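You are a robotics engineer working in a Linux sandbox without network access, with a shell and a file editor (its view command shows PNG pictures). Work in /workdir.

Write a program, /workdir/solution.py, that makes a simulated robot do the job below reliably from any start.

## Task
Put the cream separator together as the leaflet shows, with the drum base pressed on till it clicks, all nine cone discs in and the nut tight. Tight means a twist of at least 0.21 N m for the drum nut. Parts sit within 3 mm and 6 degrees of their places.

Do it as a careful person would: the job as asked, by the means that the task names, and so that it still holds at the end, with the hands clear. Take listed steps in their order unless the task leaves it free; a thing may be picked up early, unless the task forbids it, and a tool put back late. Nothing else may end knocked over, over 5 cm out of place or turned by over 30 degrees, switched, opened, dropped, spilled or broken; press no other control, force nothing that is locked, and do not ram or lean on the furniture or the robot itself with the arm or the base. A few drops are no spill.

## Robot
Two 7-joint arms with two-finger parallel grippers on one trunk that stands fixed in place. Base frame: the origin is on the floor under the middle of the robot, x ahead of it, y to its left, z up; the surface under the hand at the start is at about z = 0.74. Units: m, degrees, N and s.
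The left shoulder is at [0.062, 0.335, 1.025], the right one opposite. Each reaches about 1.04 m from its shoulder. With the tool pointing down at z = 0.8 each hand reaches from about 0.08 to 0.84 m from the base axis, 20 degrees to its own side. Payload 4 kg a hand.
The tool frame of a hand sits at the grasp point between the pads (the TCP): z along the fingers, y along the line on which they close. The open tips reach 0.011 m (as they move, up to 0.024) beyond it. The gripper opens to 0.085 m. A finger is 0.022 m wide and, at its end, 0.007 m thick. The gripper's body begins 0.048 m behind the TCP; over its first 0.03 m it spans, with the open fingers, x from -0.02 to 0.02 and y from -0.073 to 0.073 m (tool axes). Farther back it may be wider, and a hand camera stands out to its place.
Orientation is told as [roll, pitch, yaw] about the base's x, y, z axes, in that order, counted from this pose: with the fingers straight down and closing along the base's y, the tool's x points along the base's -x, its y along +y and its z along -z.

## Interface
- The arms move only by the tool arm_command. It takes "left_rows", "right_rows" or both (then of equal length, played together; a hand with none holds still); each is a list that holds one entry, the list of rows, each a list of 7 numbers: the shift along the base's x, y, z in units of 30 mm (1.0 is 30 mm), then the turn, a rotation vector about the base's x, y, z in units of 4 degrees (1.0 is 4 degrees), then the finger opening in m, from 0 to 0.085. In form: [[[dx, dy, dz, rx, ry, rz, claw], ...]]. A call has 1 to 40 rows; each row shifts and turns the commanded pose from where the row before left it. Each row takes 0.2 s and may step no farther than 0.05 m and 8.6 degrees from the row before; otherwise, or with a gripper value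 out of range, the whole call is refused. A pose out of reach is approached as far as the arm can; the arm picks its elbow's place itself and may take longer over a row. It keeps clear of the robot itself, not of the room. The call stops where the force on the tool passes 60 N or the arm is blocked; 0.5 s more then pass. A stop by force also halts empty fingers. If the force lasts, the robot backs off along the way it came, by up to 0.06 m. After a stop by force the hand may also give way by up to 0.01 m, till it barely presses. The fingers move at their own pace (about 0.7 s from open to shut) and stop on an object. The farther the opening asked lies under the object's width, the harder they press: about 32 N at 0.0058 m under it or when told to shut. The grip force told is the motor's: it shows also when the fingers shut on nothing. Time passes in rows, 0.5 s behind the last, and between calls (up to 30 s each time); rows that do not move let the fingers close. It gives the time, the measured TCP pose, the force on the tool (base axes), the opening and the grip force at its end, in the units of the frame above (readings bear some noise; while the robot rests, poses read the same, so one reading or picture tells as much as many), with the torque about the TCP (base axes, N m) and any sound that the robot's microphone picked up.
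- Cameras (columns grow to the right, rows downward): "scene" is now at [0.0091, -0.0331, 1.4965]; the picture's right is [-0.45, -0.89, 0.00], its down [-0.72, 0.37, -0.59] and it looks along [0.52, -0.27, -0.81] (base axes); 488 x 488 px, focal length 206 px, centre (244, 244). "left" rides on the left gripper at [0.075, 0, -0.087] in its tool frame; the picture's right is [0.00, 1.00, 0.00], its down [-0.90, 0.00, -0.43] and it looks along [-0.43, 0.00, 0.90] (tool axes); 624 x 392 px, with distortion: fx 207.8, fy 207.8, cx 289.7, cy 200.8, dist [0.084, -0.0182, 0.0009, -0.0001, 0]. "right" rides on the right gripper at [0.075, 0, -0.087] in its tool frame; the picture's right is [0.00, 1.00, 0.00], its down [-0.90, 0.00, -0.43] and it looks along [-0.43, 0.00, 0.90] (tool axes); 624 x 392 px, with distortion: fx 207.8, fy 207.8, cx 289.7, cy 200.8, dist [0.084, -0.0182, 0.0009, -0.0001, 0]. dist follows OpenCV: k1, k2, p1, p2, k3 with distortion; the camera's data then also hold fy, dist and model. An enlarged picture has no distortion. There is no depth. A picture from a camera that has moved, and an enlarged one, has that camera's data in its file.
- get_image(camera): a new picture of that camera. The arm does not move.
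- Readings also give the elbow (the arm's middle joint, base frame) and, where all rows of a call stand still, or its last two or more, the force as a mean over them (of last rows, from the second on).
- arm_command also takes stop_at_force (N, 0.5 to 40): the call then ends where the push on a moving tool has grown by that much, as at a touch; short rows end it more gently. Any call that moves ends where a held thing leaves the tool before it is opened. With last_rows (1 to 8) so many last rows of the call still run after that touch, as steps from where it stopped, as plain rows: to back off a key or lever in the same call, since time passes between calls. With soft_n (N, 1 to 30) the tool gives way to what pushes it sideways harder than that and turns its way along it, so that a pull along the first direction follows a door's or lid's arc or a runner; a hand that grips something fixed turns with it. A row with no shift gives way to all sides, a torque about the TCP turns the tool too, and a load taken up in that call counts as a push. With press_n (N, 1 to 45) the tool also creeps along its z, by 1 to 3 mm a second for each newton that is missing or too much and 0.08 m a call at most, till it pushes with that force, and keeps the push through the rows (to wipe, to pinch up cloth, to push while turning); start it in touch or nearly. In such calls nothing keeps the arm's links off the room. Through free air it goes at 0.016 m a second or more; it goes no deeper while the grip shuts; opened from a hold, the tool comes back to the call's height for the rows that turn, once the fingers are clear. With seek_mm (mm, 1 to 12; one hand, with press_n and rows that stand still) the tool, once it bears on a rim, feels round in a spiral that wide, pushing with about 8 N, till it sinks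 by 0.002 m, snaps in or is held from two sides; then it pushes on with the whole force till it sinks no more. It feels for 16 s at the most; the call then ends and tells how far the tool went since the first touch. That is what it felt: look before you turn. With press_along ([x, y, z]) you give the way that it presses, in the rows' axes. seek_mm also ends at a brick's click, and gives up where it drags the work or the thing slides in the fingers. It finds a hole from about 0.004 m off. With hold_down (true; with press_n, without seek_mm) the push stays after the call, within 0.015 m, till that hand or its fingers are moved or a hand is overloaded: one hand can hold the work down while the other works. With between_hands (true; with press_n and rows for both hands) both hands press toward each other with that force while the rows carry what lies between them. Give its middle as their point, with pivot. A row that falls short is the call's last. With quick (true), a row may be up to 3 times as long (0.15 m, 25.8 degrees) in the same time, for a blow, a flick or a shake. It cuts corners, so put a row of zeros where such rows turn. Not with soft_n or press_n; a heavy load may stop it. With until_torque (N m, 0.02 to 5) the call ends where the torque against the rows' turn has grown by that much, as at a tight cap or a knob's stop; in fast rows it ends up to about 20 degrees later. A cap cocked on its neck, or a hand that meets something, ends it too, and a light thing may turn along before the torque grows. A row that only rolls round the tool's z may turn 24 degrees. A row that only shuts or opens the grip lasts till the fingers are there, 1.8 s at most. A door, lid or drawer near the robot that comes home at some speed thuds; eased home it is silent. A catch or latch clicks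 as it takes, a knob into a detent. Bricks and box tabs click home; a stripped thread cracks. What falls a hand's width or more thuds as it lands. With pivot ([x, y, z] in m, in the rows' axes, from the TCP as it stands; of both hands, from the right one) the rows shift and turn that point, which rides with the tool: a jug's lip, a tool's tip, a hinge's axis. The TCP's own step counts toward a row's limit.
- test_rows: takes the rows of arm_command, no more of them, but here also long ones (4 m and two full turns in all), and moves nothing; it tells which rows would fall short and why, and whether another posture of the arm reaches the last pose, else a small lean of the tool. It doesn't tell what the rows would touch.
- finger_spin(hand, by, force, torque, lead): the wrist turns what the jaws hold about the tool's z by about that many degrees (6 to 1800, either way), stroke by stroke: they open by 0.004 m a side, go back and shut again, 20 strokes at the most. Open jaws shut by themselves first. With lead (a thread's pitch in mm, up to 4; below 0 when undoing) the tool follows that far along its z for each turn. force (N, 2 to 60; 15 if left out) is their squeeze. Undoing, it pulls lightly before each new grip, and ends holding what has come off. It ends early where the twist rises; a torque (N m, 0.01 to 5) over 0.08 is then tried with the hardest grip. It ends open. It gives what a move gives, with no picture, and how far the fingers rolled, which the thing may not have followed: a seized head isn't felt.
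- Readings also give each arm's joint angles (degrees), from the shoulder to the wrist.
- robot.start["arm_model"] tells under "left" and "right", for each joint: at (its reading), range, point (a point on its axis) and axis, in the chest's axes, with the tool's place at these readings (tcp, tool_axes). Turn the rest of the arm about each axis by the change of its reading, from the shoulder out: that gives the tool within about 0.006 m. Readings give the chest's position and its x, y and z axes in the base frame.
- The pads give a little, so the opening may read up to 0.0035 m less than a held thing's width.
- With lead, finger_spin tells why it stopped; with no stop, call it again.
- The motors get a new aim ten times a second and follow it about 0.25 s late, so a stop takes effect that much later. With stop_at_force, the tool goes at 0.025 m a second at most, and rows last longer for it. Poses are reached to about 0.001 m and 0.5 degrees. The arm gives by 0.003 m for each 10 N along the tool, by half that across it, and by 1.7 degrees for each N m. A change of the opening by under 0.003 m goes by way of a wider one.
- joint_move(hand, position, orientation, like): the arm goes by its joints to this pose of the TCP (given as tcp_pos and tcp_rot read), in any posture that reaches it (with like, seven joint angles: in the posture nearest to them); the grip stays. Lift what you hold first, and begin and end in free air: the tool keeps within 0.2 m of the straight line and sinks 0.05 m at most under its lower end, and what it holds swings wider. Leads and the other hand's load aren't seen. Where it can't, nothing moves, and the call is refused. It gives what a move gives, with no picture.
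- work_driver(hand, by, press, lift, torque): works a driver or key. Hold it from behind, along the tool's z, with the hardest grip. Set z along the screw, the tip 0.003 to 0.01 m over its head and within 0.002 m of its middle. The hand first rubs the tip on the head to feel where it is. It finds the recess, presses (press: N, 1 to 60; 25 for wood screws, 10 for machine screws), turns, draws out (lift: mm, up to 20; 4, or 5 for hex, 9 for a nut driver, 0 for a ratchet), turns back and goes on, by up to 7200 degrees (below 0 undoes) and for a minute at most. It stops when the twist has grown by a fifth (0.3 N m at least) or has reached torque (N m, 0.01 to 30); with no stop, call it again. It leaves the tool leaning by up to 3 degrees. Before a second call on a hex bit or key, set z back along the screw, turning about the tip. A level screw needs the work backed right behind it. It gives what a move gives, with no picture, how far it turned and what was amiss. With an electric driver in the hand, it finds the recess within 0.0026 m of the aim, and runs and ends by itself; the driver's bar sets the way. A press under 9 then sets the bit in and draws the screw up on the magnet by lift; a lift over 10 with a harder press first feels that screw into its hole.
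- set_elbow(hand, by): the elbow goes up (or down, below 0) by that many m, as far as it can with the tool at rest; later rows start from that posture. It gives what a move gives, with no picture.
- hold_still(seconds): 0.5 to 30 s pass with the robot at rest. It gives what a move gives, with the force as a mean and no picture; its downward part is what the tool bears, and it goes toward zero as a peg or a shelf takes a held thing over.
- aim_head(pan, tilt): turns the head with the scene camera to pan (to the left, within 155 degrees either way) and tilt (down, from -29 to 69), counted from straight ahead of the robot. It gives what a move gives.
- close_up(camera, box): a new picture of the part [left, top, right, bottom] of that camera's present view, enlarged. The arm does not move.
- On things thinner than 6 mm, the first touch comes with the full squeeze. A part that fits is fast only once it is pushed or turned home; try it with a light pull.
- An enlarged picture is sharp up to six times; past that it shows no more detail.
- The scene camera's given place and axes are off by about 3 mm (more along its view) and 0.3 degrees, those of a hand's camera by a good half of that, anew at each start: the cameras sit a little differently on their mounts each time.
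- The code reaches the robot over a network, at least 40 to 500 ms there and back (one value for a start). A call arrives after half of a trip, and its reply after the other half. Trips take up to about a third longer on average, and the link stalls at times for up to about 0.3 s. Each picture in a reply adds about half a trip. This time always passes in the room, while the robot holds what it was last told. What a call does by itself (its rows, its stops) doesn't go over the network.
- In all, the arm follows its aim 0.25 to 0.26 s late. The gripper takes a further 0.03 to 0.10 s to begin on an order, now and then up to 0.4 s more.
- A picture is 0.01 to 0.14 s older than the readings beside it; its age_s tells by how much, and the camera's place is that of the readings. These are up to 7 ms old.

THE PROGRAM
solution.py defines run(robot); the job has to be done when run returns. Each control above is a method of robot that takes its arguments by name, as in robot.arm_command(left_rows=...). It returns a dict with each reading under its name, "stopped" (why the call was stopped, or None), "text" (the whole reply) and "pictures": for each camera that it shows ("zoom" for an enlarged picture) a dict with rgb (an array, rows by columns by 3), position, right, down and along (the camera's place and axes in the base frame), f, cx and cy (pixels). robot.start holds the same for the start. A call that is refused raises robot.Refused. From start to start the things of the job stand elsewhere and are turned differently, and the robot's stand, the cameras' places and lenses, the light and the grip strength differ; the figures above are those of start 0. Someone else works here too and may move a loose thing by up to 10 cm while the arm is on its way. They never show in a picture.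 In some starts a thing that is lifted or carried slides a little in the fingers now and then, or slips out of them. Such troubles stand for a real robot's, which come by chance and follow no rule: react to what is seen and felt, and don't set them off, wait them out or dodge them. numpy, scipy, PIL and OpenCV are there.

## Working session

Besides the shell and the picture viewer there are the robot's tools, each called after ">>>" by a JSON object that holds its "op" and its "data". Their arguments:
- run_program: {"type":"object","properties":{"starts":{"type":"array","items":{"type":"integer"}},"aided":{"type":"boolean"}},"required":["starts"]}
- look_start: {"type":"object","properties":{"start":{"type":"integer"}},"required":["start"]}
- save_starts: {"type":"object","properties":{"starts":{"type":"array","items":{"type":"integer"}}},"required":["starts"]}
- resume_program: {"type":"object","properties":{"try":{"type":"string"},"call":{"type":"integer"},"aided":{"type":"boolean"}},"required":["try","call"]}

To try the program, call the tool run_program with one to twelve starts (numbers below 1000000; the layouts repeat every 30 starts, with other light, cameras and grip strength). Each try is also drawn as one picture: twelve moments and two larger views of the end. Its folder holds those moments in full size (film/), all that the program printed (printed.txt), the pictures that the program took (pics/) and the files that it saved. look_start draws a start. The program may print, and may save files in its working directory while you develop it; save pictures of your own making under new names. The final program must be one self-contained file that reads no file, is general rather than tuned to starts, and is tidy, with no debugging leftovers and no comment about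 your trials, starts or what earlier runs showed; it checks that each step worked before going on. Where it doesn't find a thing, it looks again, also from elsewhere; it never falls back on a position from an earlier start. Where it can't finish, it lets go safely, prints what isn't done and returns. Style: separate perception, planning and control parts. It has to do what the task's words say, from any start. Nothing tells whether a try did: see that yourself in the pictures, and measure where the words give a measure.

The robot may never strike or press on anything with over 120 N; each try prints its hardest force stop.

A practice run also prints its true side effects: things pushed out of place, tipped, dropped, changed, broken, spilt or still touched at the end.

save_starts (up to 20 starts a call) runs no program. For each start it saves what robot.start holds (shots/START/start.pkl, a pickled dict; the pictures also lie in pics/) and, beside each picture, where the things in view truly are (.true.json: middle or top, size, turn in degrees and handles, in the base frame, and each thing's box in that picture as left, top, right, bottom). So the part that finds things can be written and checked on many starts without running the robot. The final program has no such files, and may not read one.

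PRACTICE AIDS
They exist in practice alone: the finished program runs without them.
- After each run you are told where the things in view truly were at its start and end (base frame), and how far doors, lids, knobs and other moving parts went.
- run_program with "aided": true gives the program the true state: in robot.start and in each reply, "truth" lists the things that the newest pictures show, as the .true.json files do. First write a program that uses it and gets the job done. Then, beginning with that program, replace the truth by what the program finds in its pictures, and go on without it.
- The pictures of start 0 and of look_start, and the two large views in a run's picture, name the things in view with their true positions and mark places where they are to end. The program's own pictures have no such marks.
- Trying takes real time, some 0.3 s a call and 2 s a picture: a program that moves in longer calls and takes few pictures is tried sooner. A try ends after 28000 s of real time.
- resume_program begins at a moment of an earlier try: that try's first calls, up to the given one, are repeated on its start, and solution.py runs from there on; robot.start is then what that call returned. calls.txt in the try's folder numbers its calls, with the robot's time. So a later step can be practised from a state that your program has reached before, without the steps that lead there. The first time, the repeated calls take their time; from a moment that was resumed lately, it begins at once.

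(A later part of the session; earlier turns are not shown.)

```bash
cd /workdir/dev; cat src/60_job.py | sed -n 1,380p
```

```text
# ======================================================================================================
# The job
# ======================================================================================================

SURVEY = (('left', 500, 230), ('right', 530, -40), ('right', 530, -330), ('right', 530, -650))
SURVEY_HEIGHT = 1160.0
WIDE_BOX = (100, 0, 480, 236)
NUT_PITCH, NUT_TORQUE = 1.5, 0.33
MOST_MISSES = 2  # after which a part is put down and taken anew
SEATED = (2.2, 1.8, 3.0, 4.0)  # the most misfit of a part that sits right


def padded(thing, margin):
    """Points that enclose the thing with a margin."""
    points = thing.skin()
    return points + margin * unit(points - thing.middle)


def misfit(shape, pose, goal):
    """How far a part's pose is off the nearest of the goal's: across, over it, in tilt and in heading."""
    wanted = goal.poses[np.argmin(angle_between(goal.poses.R[..., 0], pose.R[:, 0]))]
    shift = pose @ shape.ball[0] - wanted @ shape.ball[0]
    turn = angle_between(wanted.R[:, 0], pose.R[:, 0]) if shape in HEADINGS else 0.0
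    return np.array([np.hypot(*shift[:2]), abs(shift[2]), angle_between(wanted.axis, pose.axis), turn])


class Worker:
    """Gets about with one arm at a time, while the other waits aside, and keeps track of the bench."""

    def __init__(self, robot):
        self.link = Link(robot)
        self.arms = {side: Arm(self.link, side) for side in ('right', 'left')}
        self.arm = self.arms['left']
        self.bench = Bench()
        self.random = np.random.default_rng(0)
        self.lost_at = None  # where the next part has to be looked for

    def persist(self, step, tries=12):
        """Runs the step till it works, getting clear after each setback."""
        for tries_left in range(tries)[::-1]:
            try:
                return step()
            except TROUBLES as setback:
                print(f'Setback: {setback}.')
                self.note(setback)
                if not tries_left:
                    raise
                try:
                    self.get_clear()
                except TROUBLES as further:
                    self.note(further)

    def note(self, setback):
        if getattr(setback, 'lost_at', None) is not None:
            self.lost_at = setback.lost_at

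    # ---- getting about

    def other(self, arm):
        return next(other for other in self.arms.values() if other is not arm)

    def get_clear(self):
        for arm in self.arms.values():
            if not arm.load and arm.width < WIDE_OPEN - 4 and (arm is self.arm or arm.swung):
                arm.set_fingers(arm.width + 4)
        self.use(next((arm for arm in self.arms.values() if arm.load), self.arm))
        self.arm.swing_back()
        self.rise()

    def rise(self):
        """Lifts the hand, and its load, straight up out of whatever stands round it."""
        arm = self.arm
        near = [thing for thing in self.bench.loose + self.bench.stack
                if np.linalg.norm((thing.middle - arm.pose.p)[:2]) < thing.radius + 60]
        height = max(top_of(near + [self.bench.table]), TABLE_HEIGHT + 45) + 20 - (arm.pose @ arm.points)[:, 2].min()
        if height > 0:
            arm.glide(arm.aim.shifted(height * UP), stride=15.0)

    def obstacles(self, arm):
        return self.bench.obstacles() + self.other(arm).body

    def travel(self, goal):
        self.arm.travel(goal, self.obstacles(self.arm))

    def park(self, arm):
        aside = yawed(130 * arm.sign, (290, 660 * arm.sign, 1150))
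        if np.linalg.norm(arm.pose.p - aside.p) > 30:
            arm.swing_back()
            arm.travel(aside, self.obstacles(arm))

    def use(self, arm):
        """Makes this the working arm."""
        self.park(self.other(arm))
        self.arm = arm

    # ---- looking

    def go_to_see(self, point, sight, earlier=()):
        """Brings a hand to where the sight from its camera ends at the point."""
        for arm in (self.arm, self.other(self.arm))[:1 if self.arm.load else 2]:
            points = hand_points(arm.width if arm.load else WIDE_OPEN, arm.load)
            hand = plan_view(arm.reach, arm.mount.p, point, sight, points, self.bench, arm.pose, earlier)
            if hand:
                self.use(arm)
                if not arm.load:
                    arm.opening = WIDE_OPEN
                self.travel(hand)
                return hand
        raise Setback('there is no place to look from')

    def views_round(self, points, distance, sights=(TO_LEFT, AHEAD, TO_RIGHT)):
        """Views of the points, each from another side."""
        hands = []
        for sight in sights:
            hands.append(self.go_to_see(points.mean(0), sight * distance, hands))
            yield self.arm.look(points)

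    def survey(self):
        """Wide views of the whole table, from a little elsewhere each time."""
        shift = self.random.uniform(-50, 50, 3) * bool(self.bench.mats)
        views = []
        for side, x, y in SURVEY:
            self.use(self.arms[side])
            self.arm.opening = WIDE_OPEN
            self.travel(yawed(90 * self.arm.sign + shift[2], (x + shift[0], y + shift[1], SURVEY_HEIGHT)))
            views.append(self.arm.view(WIDE_BOX))
        return views

    def take_stock(self, views, sightings=(), doubted=()):
        """Notes what these wide views show of the things that are not yet known."""
        bench = self.bench
        wanted = [*bench.to_mount] + [HOUSING, SOCKET] * (not bench.stack)
        for thing in bench.loose:
            wanted.remove(thing.shape)
        sightings = [*sightings]
        for view, shape in product(views, dict.fromkeys(wanted)):
            level = TABLE_HEIGHT + RAISED.get(shape, 4.0)
            sightings += search(view, shape, level, 14 if shape in (DISC, NUT) else 5, bench.hiders)
        for thing in pick_out(sightings, wanted, [*bench.stack[:1], *bench.loose, *doubted]):
            if thing.shape in ORDER:
                bench.add_loose(thing)
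            else:
                (bench.stack if thing.shape is HOUSING else bench.fixtures).append(thing)

    def look_for(self, shape, views, centre, radius):
        """Searches view after view for a part that may lie in any way round the centre. Returns it, or None."""
        bench, doubted = self.bench, []
        for view in views:
            bench.loose = [thing for thing in bench.loose if still_there(view, thing, bench.hiders)]
            known, spots = list(bench.loose), bench.spots(centre, radius, 3.0)
            spots = spots[view.sees(spots + 10 * UP, bench.hiders[len(bench.stack):])]
            for thing in known + bench.stack[:1] + doubted:
                spots = spots[np.linalg.norm((spots - thing.middle)[:, :2], axis=1) > 0.5 * thing.radius]
            self.take_stock([view], search_tumbled(view, shape, spots, bench.hiders + known), doubted)
            for sighted in [thing for thing in bench.waiting(shape) if thing not in known]:
                close = list(self.views_round(padded(sighted, 30), 160 + 1.5 * sighted.radius, (TO_LEFT, TO_RIGHT)))
                bench.loose.remove(sighted)
                spots = bench.spots(sighted.middle, 20.0, 2.0)
                part = make_out(close, shape, spots, bench.hiders + bench.loose, [sighted.pose])
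                if part:
                    bench.add_loose(part)
                    return part
                doubted.append(sighted)
        return None

    def look_among(self, shape, place):
        """Searches for a part that may have come to lie on or in other things round a place. Returns it, or None."""
        bench = self.bench
        spots = bench.spots_among(place, 100.0, 4.5)
        if not len(spots):
            return None
        views = list(self.views_round(place + round_points(125, 35, 12), 300))
        part = make_out(views, shape, spots, bench.hiders + bench.loose)
        if part:
            bench.add_loose(part)
        return part

    def locate_leaflet(self):
        wide = self.link.wide_picture('scene')
        self.link.call('aim_head', pan=-13, tilt=40)
        middle, half = np.array([wide['cx'], wide['cy']]), 0.55 * wide['f']
        picture = self.link.close_up('scene', [*(middle - half), *(middle + half)])
        leaflet = find_leaflet(View(picture, Camera(wide)))
        if leaflet is None:
            raise Setback('the leaflet is not to be seen')
        self.bench.fixtures = [leaflet]

    def calibrate(self, thing, level):
        """Looks from three sides at a thing on a known level, which gives its place and the camera's."""
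        arm, views = self.arm, list(self.views_round(padded(thing, 14), 160 + thing.radius))
        guess = Thing(thing.shape, Pose((*thing.pose.p[:2], level)))
        thing.pose = fit(views, guess, Slack(5, 0.01, 0.01), tries=120).pose
        if arm is not self.arm or not calibrate(views, thing, arm.camera):
            raise Setback(f'the views of the {thing.shape.name} do not agree')
        return views

    def read_label(self, views=()):
        """Turns the stack to where its label shows, in these views or in new ones. Returns whether it does."""
        housing = self.bench.stack[0]

        def from_the_sides():
            for turn in (0, 35, -35, 120, -120):
                with suppress(Setback):
                    self.go_to_see(housing.pose.spun(turn) @ (150, 0, 30), 240 * AHEAD)
                    yield self.arm.look(padded(housing, 14))

        pose = next(filter(None, (find_label(view, self.bench.stack) for view in chain(views, from_the_sides()))), None)
        if pose:
            self.bench.move_stack(housing, pose)
        return bool(pose)

    def get_ready(self):
        bench = self.bench
        bench.stack, bench.loose = [], []
        views = self.survey()
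        self.locate_leaflet()
        bench.mats = find_mats(views)
        self.take_stock(views)
        discs = [part for part in bench.loose if part.shape is DISC and part.pose.p[2] > TABLE_HEIGHT + 16]
        if not (bench.stack and discs):
            raise Setback('the separator base or the discs are not to be seen')
        self.read_label(self.calibrate(bench.stack[0], TABLE_HEIGHT))
        self.use(self.arms['left'])
        self.calibrate(min(discs, key=lambda disc: np.linalg.norm(disc.pose.p - self.arm.reach.shoulder)),
                       TABLE_HEIGHT + RAISED[DISC])

    def follow_stack(self, views, member, slack=Slack(1.0, 0.3, 0.1, 0.3)):
        """Moves the stack to where the views show this member of it, if they do. Returns the fit."""
        found = fit(views, member, slack, [thing for thing in self.bench.stack if thing is not member])
        if found.good:
            self.bench.move_stack(member, found.pose)
        return found

    def sight_stack(self, view):
        """Moves the stack to where the view shows one of its wide rims. Returns whether it shows one."""
        bench = self.bench
        for member in (thing for thing in bench.stack[::-1] if thing.radius > 55):
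            before, level = member.pose, member.pose.p[2]
            for guess in round_guesses(view, member.shape, Sheet.under(view, level), level, 3):
                found = fit([view], Thing(member.shape, Pose(guess.p, before.R)), Slack(4, 0.5, 0.1, 0.1))
                if found.good and found.match > 0.65:
                    bench.move_stack(member, Pose(found.pose.p, before.R))
                    return True
        return False

    def relocate_stack(self):
        """Finds the separator again, and sees which parts are still on it."""
        bench, housing = self.bench, self.bench.stack[0]
        wide_views = self.views_round(housing.middle + round_points(190, 0, 12), 430, (AHEAD, TO_LEFT, TO_RIGHT))
        if not any(self.sight_stack(view) for view in wide_views):
            raise Setback('the separator is not to be seen')
        views = list(self.views_round(np.concatenate([padded(thing, 14) for thing in bench.stack]), 290))
        self.follow_stack(views, housing, Slack(1.5, 0.3, 0.1, 0.3))
        self.read_label(views)
        while bench.stack[1:] and not self.follow_stack(views, bench.stack[-1]).good:
            self.lost_at = bench.stack.pop().middle


class Fitter(Worker):
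    """Takes parts and sets them down."""

    def __init__(self, robot):
        super().__init__(robot)
        self.origin = None  # the pose in which the load was found
        self.misses = 0  # how often the load has failed to go in

    # ---- finding a part

    def known(self, shape):
        """The part of this shape to go for: one that lies on the stack, else the nearest of the least tried."""
        def rank(part):
            distance = np.linalg.norm(part.pose.p - self.bench.stack[0].pose.p)
            return not self.bench.over_stack(part.middle), part.attempts, distance

        return min(self.bench.waiting(shape), key=rank, default=None)

    def find(self, shape):
        part = None
        if self.lost_at is not None:
            place, self.lost_at = np.r_[self.lost_at[:2], TABLE_HEIGHT], None
            views = self.views_round(place + round_points(180, 0, 12), 380, (AHEAD, TO_LEFT, TO_RIGHT))
            part = self.look_for(shape, views, place, 170.0) or self.look_among(shape, place)
        part = (part or self.known(shape)
                or self.look_for(shape, self.survey(), np.array([500.0, -200.0]), np.array([350.0, 750.0])))
        if part is None:
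            raise Setback(f'the {shape.name} is not to be seen', self.bench.stack[0].middle)
        part.attempts += 1
        return part

    def measure(self, part):
        """Measures a loose part from where the hand is."""
        view = self.arm.look(padded(part, 16))
        found = fit([view], part, Slack(4, 4, 3), self.bench.standing(part, *self.bench.fixtures), tries=100)
        self.bench.loose.remove(part)
        place, part.pose = part.middle, found.pose
        if not (found.good and own_colour([view], part) > 0.4 and faces_so([view], part, if_hidden=True)):
            raise Setback(f'the {part.shape.name} is not where it was', place)
        self.bench.add_loose(part)

    # ---- taking it

    def choose_grip(self, part, goal, to_pass_on):
        best = None
        for arm in (self.arm, self.other(self.arm)):
            extra = 0.0 if arm is self.arm else 1.0
            if to_pass_on:
                plan = plan_rescue(arm.reach, self.other(arm).reach, part, goal, self.bench, arm.pose)
            else:
                plan = plan_grip(arm.reach, part, goal, self.bench, arm.pose, best[0] - extra if best else np.inf)
            if plan and (best is None or plan[0] + extra < best[0]):
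                best = plan[0] + extra, arm, plan[1]
        return best and best[1:]

    def line_up(self, part, goal, to_pass_on=False):
        """Brings a hand over the part and measures it. Returns a grip that will do for the goal, or None."""
        for looks in range(3):
            choice = self.choose_grip(part, goal, to_pass_on)
            if choice is None:
                return None
            arm, grip = choice
            over = (part.pose @ grip.hand).shifted(HOVER * UP)
            if looks and arm is self.arm and np.abs(arm.pose.step_to(over)).max() < 22:
                break
            self.use(arm)
            arm.opening = max(grip.opening, 70.0)
            self.travel(over)
            self.measure(part)
        return grip

    def grasp(self, arm, part, grip, way):
        """Comes in against this way and shuts the fingers on the part."""
        hand = part.pose @ grip.hand
        arm.opening = grip.opening
        arm.glide(hand.shifted((HOVER - 15) * way))
        arm.reach.shunned.append(hand)
        if arm.feel(hand.shifted(4 * grip.grounded * way), 5.0, stride=5.0) and (arm.pose.p - hand.p) @ way > 5:
            raise Setback(f'the hand met something near the {part.shape.name}')
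        if grip.grounded:
            arm.settle(hand.shifted(4 * way))
            arm.feel(hand.shifted(-5 * way), 2.5, stride=1.5)
        arm.set_fingers(grip.width - 8)
        if abs(arm.width - grip.width) > 3:
            arm.set_fingers(grip.opening)
            raise Setback(f'the fingers missed the {part.shape.name}')
        arm.reach.shunned.clear()
        arm.load, arm.load_width = Thing(part.shape, arm.pose.inverse @ part.pose), arm.width

    def take(self, part, grip):
        self.grasp(self.arm, part, grip, UP)
        self.origin, self.misses = part.pose, 0
        self.bench.loose.remove(part)

    def fetch(self, part, goal):
        """Gets the part into a hand that can bring it to the goal."""
        grip = self.line_up(part, goal)
        if grip is None:
            self.go_to_see(part.middle, (150 + part.radius) * AHEAD)
            self.measure(part)
            grip = self.line_up(part, goal)
        if grip:
            self.take(part, grip)
        elif not (self.lay_elsewhere(part, goal) or self.turn_over(part, goal)):
            if part.pose.tilt > 8 or self.bench.over_stack(part.middle):
                self.shove(part)
            raise Setback(f'no grip would take the {part.shape.name}')

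    def lay_elsewhere(self, part, goal):
        """Lays the part where a grip gets it on to the goal, and takes it from there. Returns whether it could."""
        bench = self.bench.without(part)
        if not any(free_way_in(part, grip, bench) > 1.5 for arm in self.arms.values()
                   for _, grip in ranked(arm.reach, part, grips(part), bench, arm.pose)):
            return False
        for near, most_cost in product((part.middle, bench.stack[0].middle), (3.0, 6.0)):
            for pose in free_places(part, at_rest(part), bench, near):
                rest, moved = resting_place(part.shape, pose, bench), Thing(part.shape, pose)
                onward = (plan_grip(arm.reach, moved, goal, bench, arm.pose, most_cost) for arm in self.arms.values())
                grip = any(onward) and self.line_up(part, rest)
                if grip:
                    self.take(part, grip)
                    self.take_anew(self.put_down(rest), goal)
```

```bash
cd /workdir/dev; cat src/60_job.py | sed -n 380,728p
```

```text
                    self.take_anew(self.put_down(rest), goal)
                    return True
        return False

    def take_anew(self, part, goal):
        grip = self.line_up(part, goal)
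        if grip is None:
            raise Setback(f'no grip gets the {part.shape.name} to its seat')
        self.take(part, grip)

    def turn_over(self, part, goal):
        """Takes a fallen part with one hand and passes it to the other. Returns whether it could."""
        places = free_places(part, at_rest(part), self.bench, self.bench.stack[0].middle)
        for onward in [goal] + [resting_place(part.shape, pose, self.bench) for pose in places[:1]]:
            grip = part.shape in PINCHES and self.line_up(part, onward, to_pass_on=True)
            if grip:
                self.take(part, grip)
                self.misses = MOST_MISSES
                self.pass_on(onward)
                self.misses = 0
                if onward is not goal:
                    self.take_anew(self.put_down(onward), goal)
                return True
        return False

    def touch(self, part, planner):
        """Sets shut fingers on the part as the planner says. Returns the way that they are to go on."""
        for arm in (self.arm, self.other(self.arm)):
            plan = planner(arm.reach)
            if plan:
                self.use(arm)
                hand, way = plan
                arm.opening = 0.0
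                self.travel(hand.shifted((top_of([part, *self.bench.stack]) + 20 - top_of([part])) * UP))
                arm.feel(hand.shifted(6 * UP), 4.0, stride=5.0)
                if not arm.feel(hand.shifted(-8 * UP), 2.5, stride=1.5):
                    self.bench.loose.remove(part)
                    raise Setback(f'the fingers did not feel the {part.shape.name}', part.middle)
                return way
        raise Setback(f'the {part.shape.name} is out of reach')

    def shove(self, part):
        """Pushes a part away from what it leans on."""
        way = self.touch(part, lambda reach: plan_shove(reach, part, self.bench))
        self.bench.loose.remove(part)
        self.lost_at = part.middle
        self.arm.feel(self.arm.aim.shifted(way), 8.0, stride=2.0)

    def pass_on(self, goal):
        giver, taker = self.arm, self.other(self.arm)
        self.rise()
        self.measure_load()
        plan = plan_handover(giver.reach, taker.reach, giver.load, giver.width, goal, self.bench)
        if plan is None:
            raise Setback(f'the {giver.load.shape.name} cannot be passed on')
        pose, grip = plan
        taker.opening = max(grip.opening, 70.0)
        giver.swing_to(self.hand_for(pose), self.obstacles(giver))
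        taker.swing_to((pose @ grip.hand).raised(WITHDRAWN), self.obstacles(taker))
        taker.glide((pose @ grip.hand).raised(HOVER))
        part = Thing(giver.load.shape, giver.load_pose)
        found = fit([taker.look(padded(part, 16))], part, Slack(3, 3, 4), giver.body[:2], tries=200)
        if not found.good:
            raise Setback(f'the {part.shape.name} is not to be seen in the other hand')
        part.pose = found.pose
        self.grasp(taker, part, grip, (part.pose @ grip.hand).axis)
        giver.let_go(giver.width + 10)
        self.use(taker)
        taker.swing_back()

    # ---- setting it down

    def hand_for(self, pose, height=0.0):
        return pose.shifted(height * UP) @ self.arm.load.pose.inverse

    def choose_pose(self, goal):
        arm = self.arm
        plan = plan_setting(arm.reach, goal, arm.load, arm.width + 8, self.bench, arm.pose)
        if plan is None:
            raise Setback(f'the {arm.load.shape.name} cannot be brought there')
        return goal.poses[plan[1]]

    def measure_load(self, also=()):
        """Measures the load in the fingers. Returns the view, which holds these things too, or None."""
        arm = self.arm
        held = Thing(arm.load.shape, arm.load_pose)
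        view = arm.look(np.concatenate([padded(thing, 8) for thing in (held, *also)]))
        grasp = arm.pose.raised(4 - tip_reach(arm.width)).p
        found = None
        for slack in (Slack(1, 1.5, 2, 2), Slack(4, 5, 9, 6)):
            other = fit([view], held, slack, self.bench.stack, grasp, 120)
            found = other if found is None or other.match > found.match + 0.05 else found
            if found.match > 0.85:
                break
        if not found.good:
            return None
        arm.load.pose = arm.pose.inverse @ found.pose
        view.hiders.append(Thing(held.shape, found.pose))
        return view

    def release_height(self, pose):
        height = lowest_release(self.hand_for(pose), (self.arm.width, self.loosened()), self.bench)
        if height is None:
            raise Setback(f'the hand has no room to let go of the {self.arm.load.shape.name}')
        return height

    def loosened(self):
        """The opening at which the load is let go."""
        return self.arm.width + (4 if self.arm.load.shape is RING else 9)

    def lower(self, pose, goal, height):
        """Lowers the load to this height over the pose, giving way where it rubs. Returns whether it got there.

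        At no height it has to be felt to bear on something.
        """
        arm = self.arm
        if not arm.feel(self.hand_for(pose, max(goal.entry + 4, height)), 4.0, stride=5.0):
            arm.settle(self.hand_for(pose, max(goal.entry + 4, height)), within=0.7)
        for force in (4.0, 6.0, 8.0):
            over = arm.load_pose.p[2] - pose.p[2] - height
            if not arm.feel(arm.aim.shifted(-(over + 6 * (height == 0)) * UP), force, stride=2.5):
                return height > 0
            if arm.load_pose.p[2] - pose.p[2] < height + 1.5:
                return True
        return False

    def release(self):
        """Opens the fingers and draws them out. Returns the part where it was let go."""
        arm = self.arm
        part = Thing(arm.load.shape, arm.load_pose)
        arm.let_go(self.loosened())
        self.bench.loose.append(part)
        self.lost_at = part.middle if self.bench.over_stack(part.middle) else None
        self.rise()
        return part

    def put_down(self, goal):
        self.travel(self.hand_for(self.choose_pose(goal), goal.staging))
        self.measure_load()
        pose = self.choose_pose(goal)
        self.arm.glide(self.hand_for(pose, goal.staging), stride=8.0)
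        self.lower(pose, goal, self.release_height(pose))
        return self.release()

    def put_back(self):
        """Puts the load where it was taken from or, if it lay amiss there, on a free place."""
        arm, bench, part = self.arm, self.bench, Thing(self.arm.load.shape, self.origin)
        amiss = clearance(part.skin(), bench.stack) < 5 or angle_between(at_rest(part)[2], part.pose.R[2]) > 10
        elsewhere = (pose for attitude in (at_rest(part), part.pose.R)
                     for pose in free_places(part, attitude, bench, arm.pose.p))
        for pose in chain([] if amiss else [part.pose], elsewhere, [part.pose]):
            goal = resting_place(part.shape, pose, bench)
            if plan_setting(arm.reach, goal, arm.load, self.loosened(), bench, arm.pose):
                return self.put_down(goal)
        raise Setback(f'there is no place for the {part.shape.name}')


class Job(Fitter):
    """Builds up the separator."""

    def __init__(self, robot):
        super().__init__(robot)
        self.fastened = False  # whether the part in work has clicked or got tight

    # ---- bringing a part into its seat

    def stage(self, goal):
        """Carries the load over its seat and measures both. Returns the pose that the load is to take.

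        Where the load hides the seat, the hand goes aside for a look only once it has missed.
        """
        arm, guide = self.arm, goal.base
        self.travel(self.hand_for(self.choose_pose(goal), goal.staging))
        view = self.measure_load([guide])
        found = view and self.follow_stack([view], guide)
        if view and not found.good and (found.seen > 0.15 or self.misses > 1):
            self.go_to_see(guide.middle, (190 + guide.radius) * BESIDE)
            view = arm.look(padded(guide, 14))
            view.hiders.append(Thing(arm.load.shape, arm.load_pose))
            if not self.follow_stack([view], guide).good:
                self.put_back()
                self.relocate_stack()
                raise Setback('the separator was not as it had been')
            self.travel(self.hand_for(self.choose_pose(goal), goal.staging))
            view = self.measure_load()
        if view is None:
            raise Setback(f'the {arm.load.shape.name} does not sit in the fingers as it should')
        pose = self.choose_pose(goal)
        arm.glide(self.hand_for(pose, goal.staging), stride=8.0)
        return pose

    def insert(self, goal):
        """Takes the load into its seat or, where the hand has no room for that, as near as it can, and lets go."""
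        arm, shape = self.arm, self.arm.load.shape
        pose = self.stage(goal)
        height = 11.0 if shape is NUT else self.release_height(pose)
        self.link.sounds.clear()
        self.fastened = False
        if not self.lower(pose, goal, height) and not (shape is DRUM and arm.load_pose.p[2] < pose.p[2] + 8):
            raise Setback(f'the {shape.name} does not go in')
        if shape is NUT:
            arm.feel(arm.aim.shifted(-4 * UP), 4.0, stride=2.0)
            return self.screw_down(goal)
        if shape is DRUM:
            self.press_home()
        elif self.measure_load():
            if shape is RING:
                arm.settle(self.hand_for(pose, height))
            if (misfit(shape, arm.load_pose.shifted(-height * UP), goal) > (2.5, 3.0, 4.0, 4.0)).any():
                raise Setback(f'the {shape.name} has shifted in the fingers')
        return self.release()

    def press_home(self):
        for force in (0.0, 12.0, 18.0):
            if force:
                self.arm.press(force)
            if any('snap' in sound or 'click' in sound for sound in self.link.sounds):
                self.fastened = True
                return
        raise Setback('the drum base does not click')

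    def screw_down(self, goal):
        """Turns the nut down till the twist rises. Returns it as it then stands."""
        arm = self.arm
        nut, grip_height = Thing(NUT, arm.load_pose), arm.load.pose.p[2]
        self.bench.loose.append(nut)
        self.lost_at = nut.middle
        for _ in range(5):
            self.fastened = arm.spin(1200, NUT_TORQUE, NUT_PITCH)
            nut.pose = fit([arm.look(padded(nut, 14))], nut, Slack(0.7, 4, 1.5), self.bench.stack, tries=100).pose
            if self.fastened:
                break
            arm.glide(arm.aim.shifted((nut.pose.p[2] - grip_height - arm.pose.p[2]) * UP), stride=4.0)
        self.rise()
        return nut

    def unscrew(self):
        """Backs the nut in the fingers off its thread."""
        arm, nut, width = self.arm, self.arm.load, self.arm.width
        for _ in range(5):
            arm.spin(-1200, 2 * NUT_TORQUE, NUT_PITCH)
            if arm.width < width + 5:
                arm.set_fingers(width - 8)
                arm.load = nut
                return
        raise Setback('the drum nut does not come off', arm.pose.p)

    def nudge(self, part, goal):
        """Coaxes a part that hangs over its seat, where the fingers cannot take it, down into it."""
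        drag = self.touch(part, lambda reach: plan_nudge(reach, part, goal.poses[0]))
        self.arm.press(3.0, drag)
        self.rise()

    # ---- checking it

    def locate_on_stack(self, shape, goal):
        """The part as it lies in or near its seat, looked at from more sides where it does not seem right."""
        arm, seat = self.arm, Thing(shape, goal.poses[0])
        arm.set_fingers(WIDE_OPEN)
        near = np.linalg.norm(arm.pose.p - seat.middle) < 170
        views, best = [], None
        for view in chain([arm.look(padded(seat, 12))] if near else [],
                          self.views_round(padded(seat, 22), 170 + seat.radius, (AHEAD, TO_LEFT, TO_RIGHT))):
            views.append(view)
            best = fit(views, seat, Slack(1.2, 2.5, 2.5), self.bench.stack, tries=120)
            part = Thing(shape, best.pose)
            if best.good and (misfit(shape, part.pose, goal) < SEATED).all() and faces_so(views, part, if_hidden=False):
                return part
        for height in (0, 10, 25, goal.entry):
            guess = Thing(shape, seat.pose.shifted(height * UP))
            other = fit(views, guess, Slack(4, 7, 9, 8), self.bench.stack, tries=200)
            best = other if other.match > best.match else best
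        best = fit(views, with_heading(views, Thing(shape, best.pose)), Slack(1, 1, 1), self.bench.stack)
        sunk = (best.pose @ shape.ball[0] - seat.middle)[2] < -2
        if best.match > 0.7 and best.good and not sunk:
            return Thing(shape, best.pose)
        around = np.concatenate([padded(thing, 40) for thing in (seat, self.bench.stack[0])])
        views += self.views_round(around[around[:, 2] > seat.middle[2] - 40], 250)
        spots = self.bench.spots_among(seat.pose.p, 63.0, 3.5)
        return make_out(views, shape, spots, self.bench.stack, [best.pose] * (not sunk))

    def confirm(self, shape, goal):
        """Adds the part to the stack if it sits right. Where it lies amiss on the stack, it counts as loose."""
        bench = self.bench
        part = self.locate_on_stack(shape, goal)
        bench.loose = [thing for thing in bench.loose if not bench.over_stack(thing.middle)]
        self.lost_at = None if part else goal.base.middle
        if part and shape is DISC and bench.to_mount.count(DISC) > 1 + len(bench.waiting(DISC)):
            lower = part.pose.shifted(-DISC_PITCH * UP)
            if (misfit(shape, lower, goal) < (2.2, 1.2, 2.0, 1.0)).all():  # a missing disc was nested in this one
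                bench.stack.append(Thing(shape, lower.upright()))
                goal = seat_for(shape, bench)
        if part and (misfit(shape, part.pose, goal) < SEATED).all() and (self.fastened or shape not in (DRUM, NUT)):
            bench.stack.append(Thing(shape, part.pose.upright()))
            self.fastened = False
            return True
        if part:
            bench.loose.append(part)
        return False

    def mount(self):
        """Puts the next part on."""
        shape = self.bench.to_mount[0]
        if shape in SPOUTS and not (self.arm.load or self.read_label()):
            self.relocate_stack()
            raise Setback('the label of the separator base is not to be seen')
        goal = seat_for(shape, self.bench)
        if self.lost_at is not None and self.bench.over_stack(self.lost_at) and self.confirm(shape, goal):
            return
        if self.arm.load and self.misses >= MOST_MISSES:
            self.put_back()
            if self.confirm(shape, goal):
                return
            self.lost_at = None
        part = None if self.arm.load else self.find(shape)
        if part and shape in (RING, DISC) and (misfit(shape, part.pose, goal)[:2] < (20, 18)).all():
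            self.nudge(part, goal)
        else:
            if part:
                self.fetch(part, goal)
                if shape is NUT and (misfit(shape, self.origin, goal)[:2] < (4, 14)).all():
                    self.unscrew()
            self.misses += 1
            self.insert(goal)
        if not self.confirm(shape, goal):
            raise Setback(f'the {shape.name} does not sit right')

    def give_up(self):
        """Lets go of any load where that does no harm, and takes the hand away."""
        with suppress(*TROUBLES):
            self.get_clear()
        if self.arm.load:
            with suppress(*TROUBLES):
                self.persist(self.put_back, tries=2)
        with suppress(*TROUBLES):
            self.park(self.arm)


def run(robot):
    job = Job(robot)
    try:
        job.persist(job.get_ready)
        while job.bench.to_mount:
            job.persist(job.mount)
        job.persist(lambda: job.park(job.arm))
    except TROUBLES:
        job.give_up()
    left = [shape.name for shape in job.bench.to_mount]
    print(f'Not done: {", ".join(left)}.' if left else 'The separator is put together.')
```

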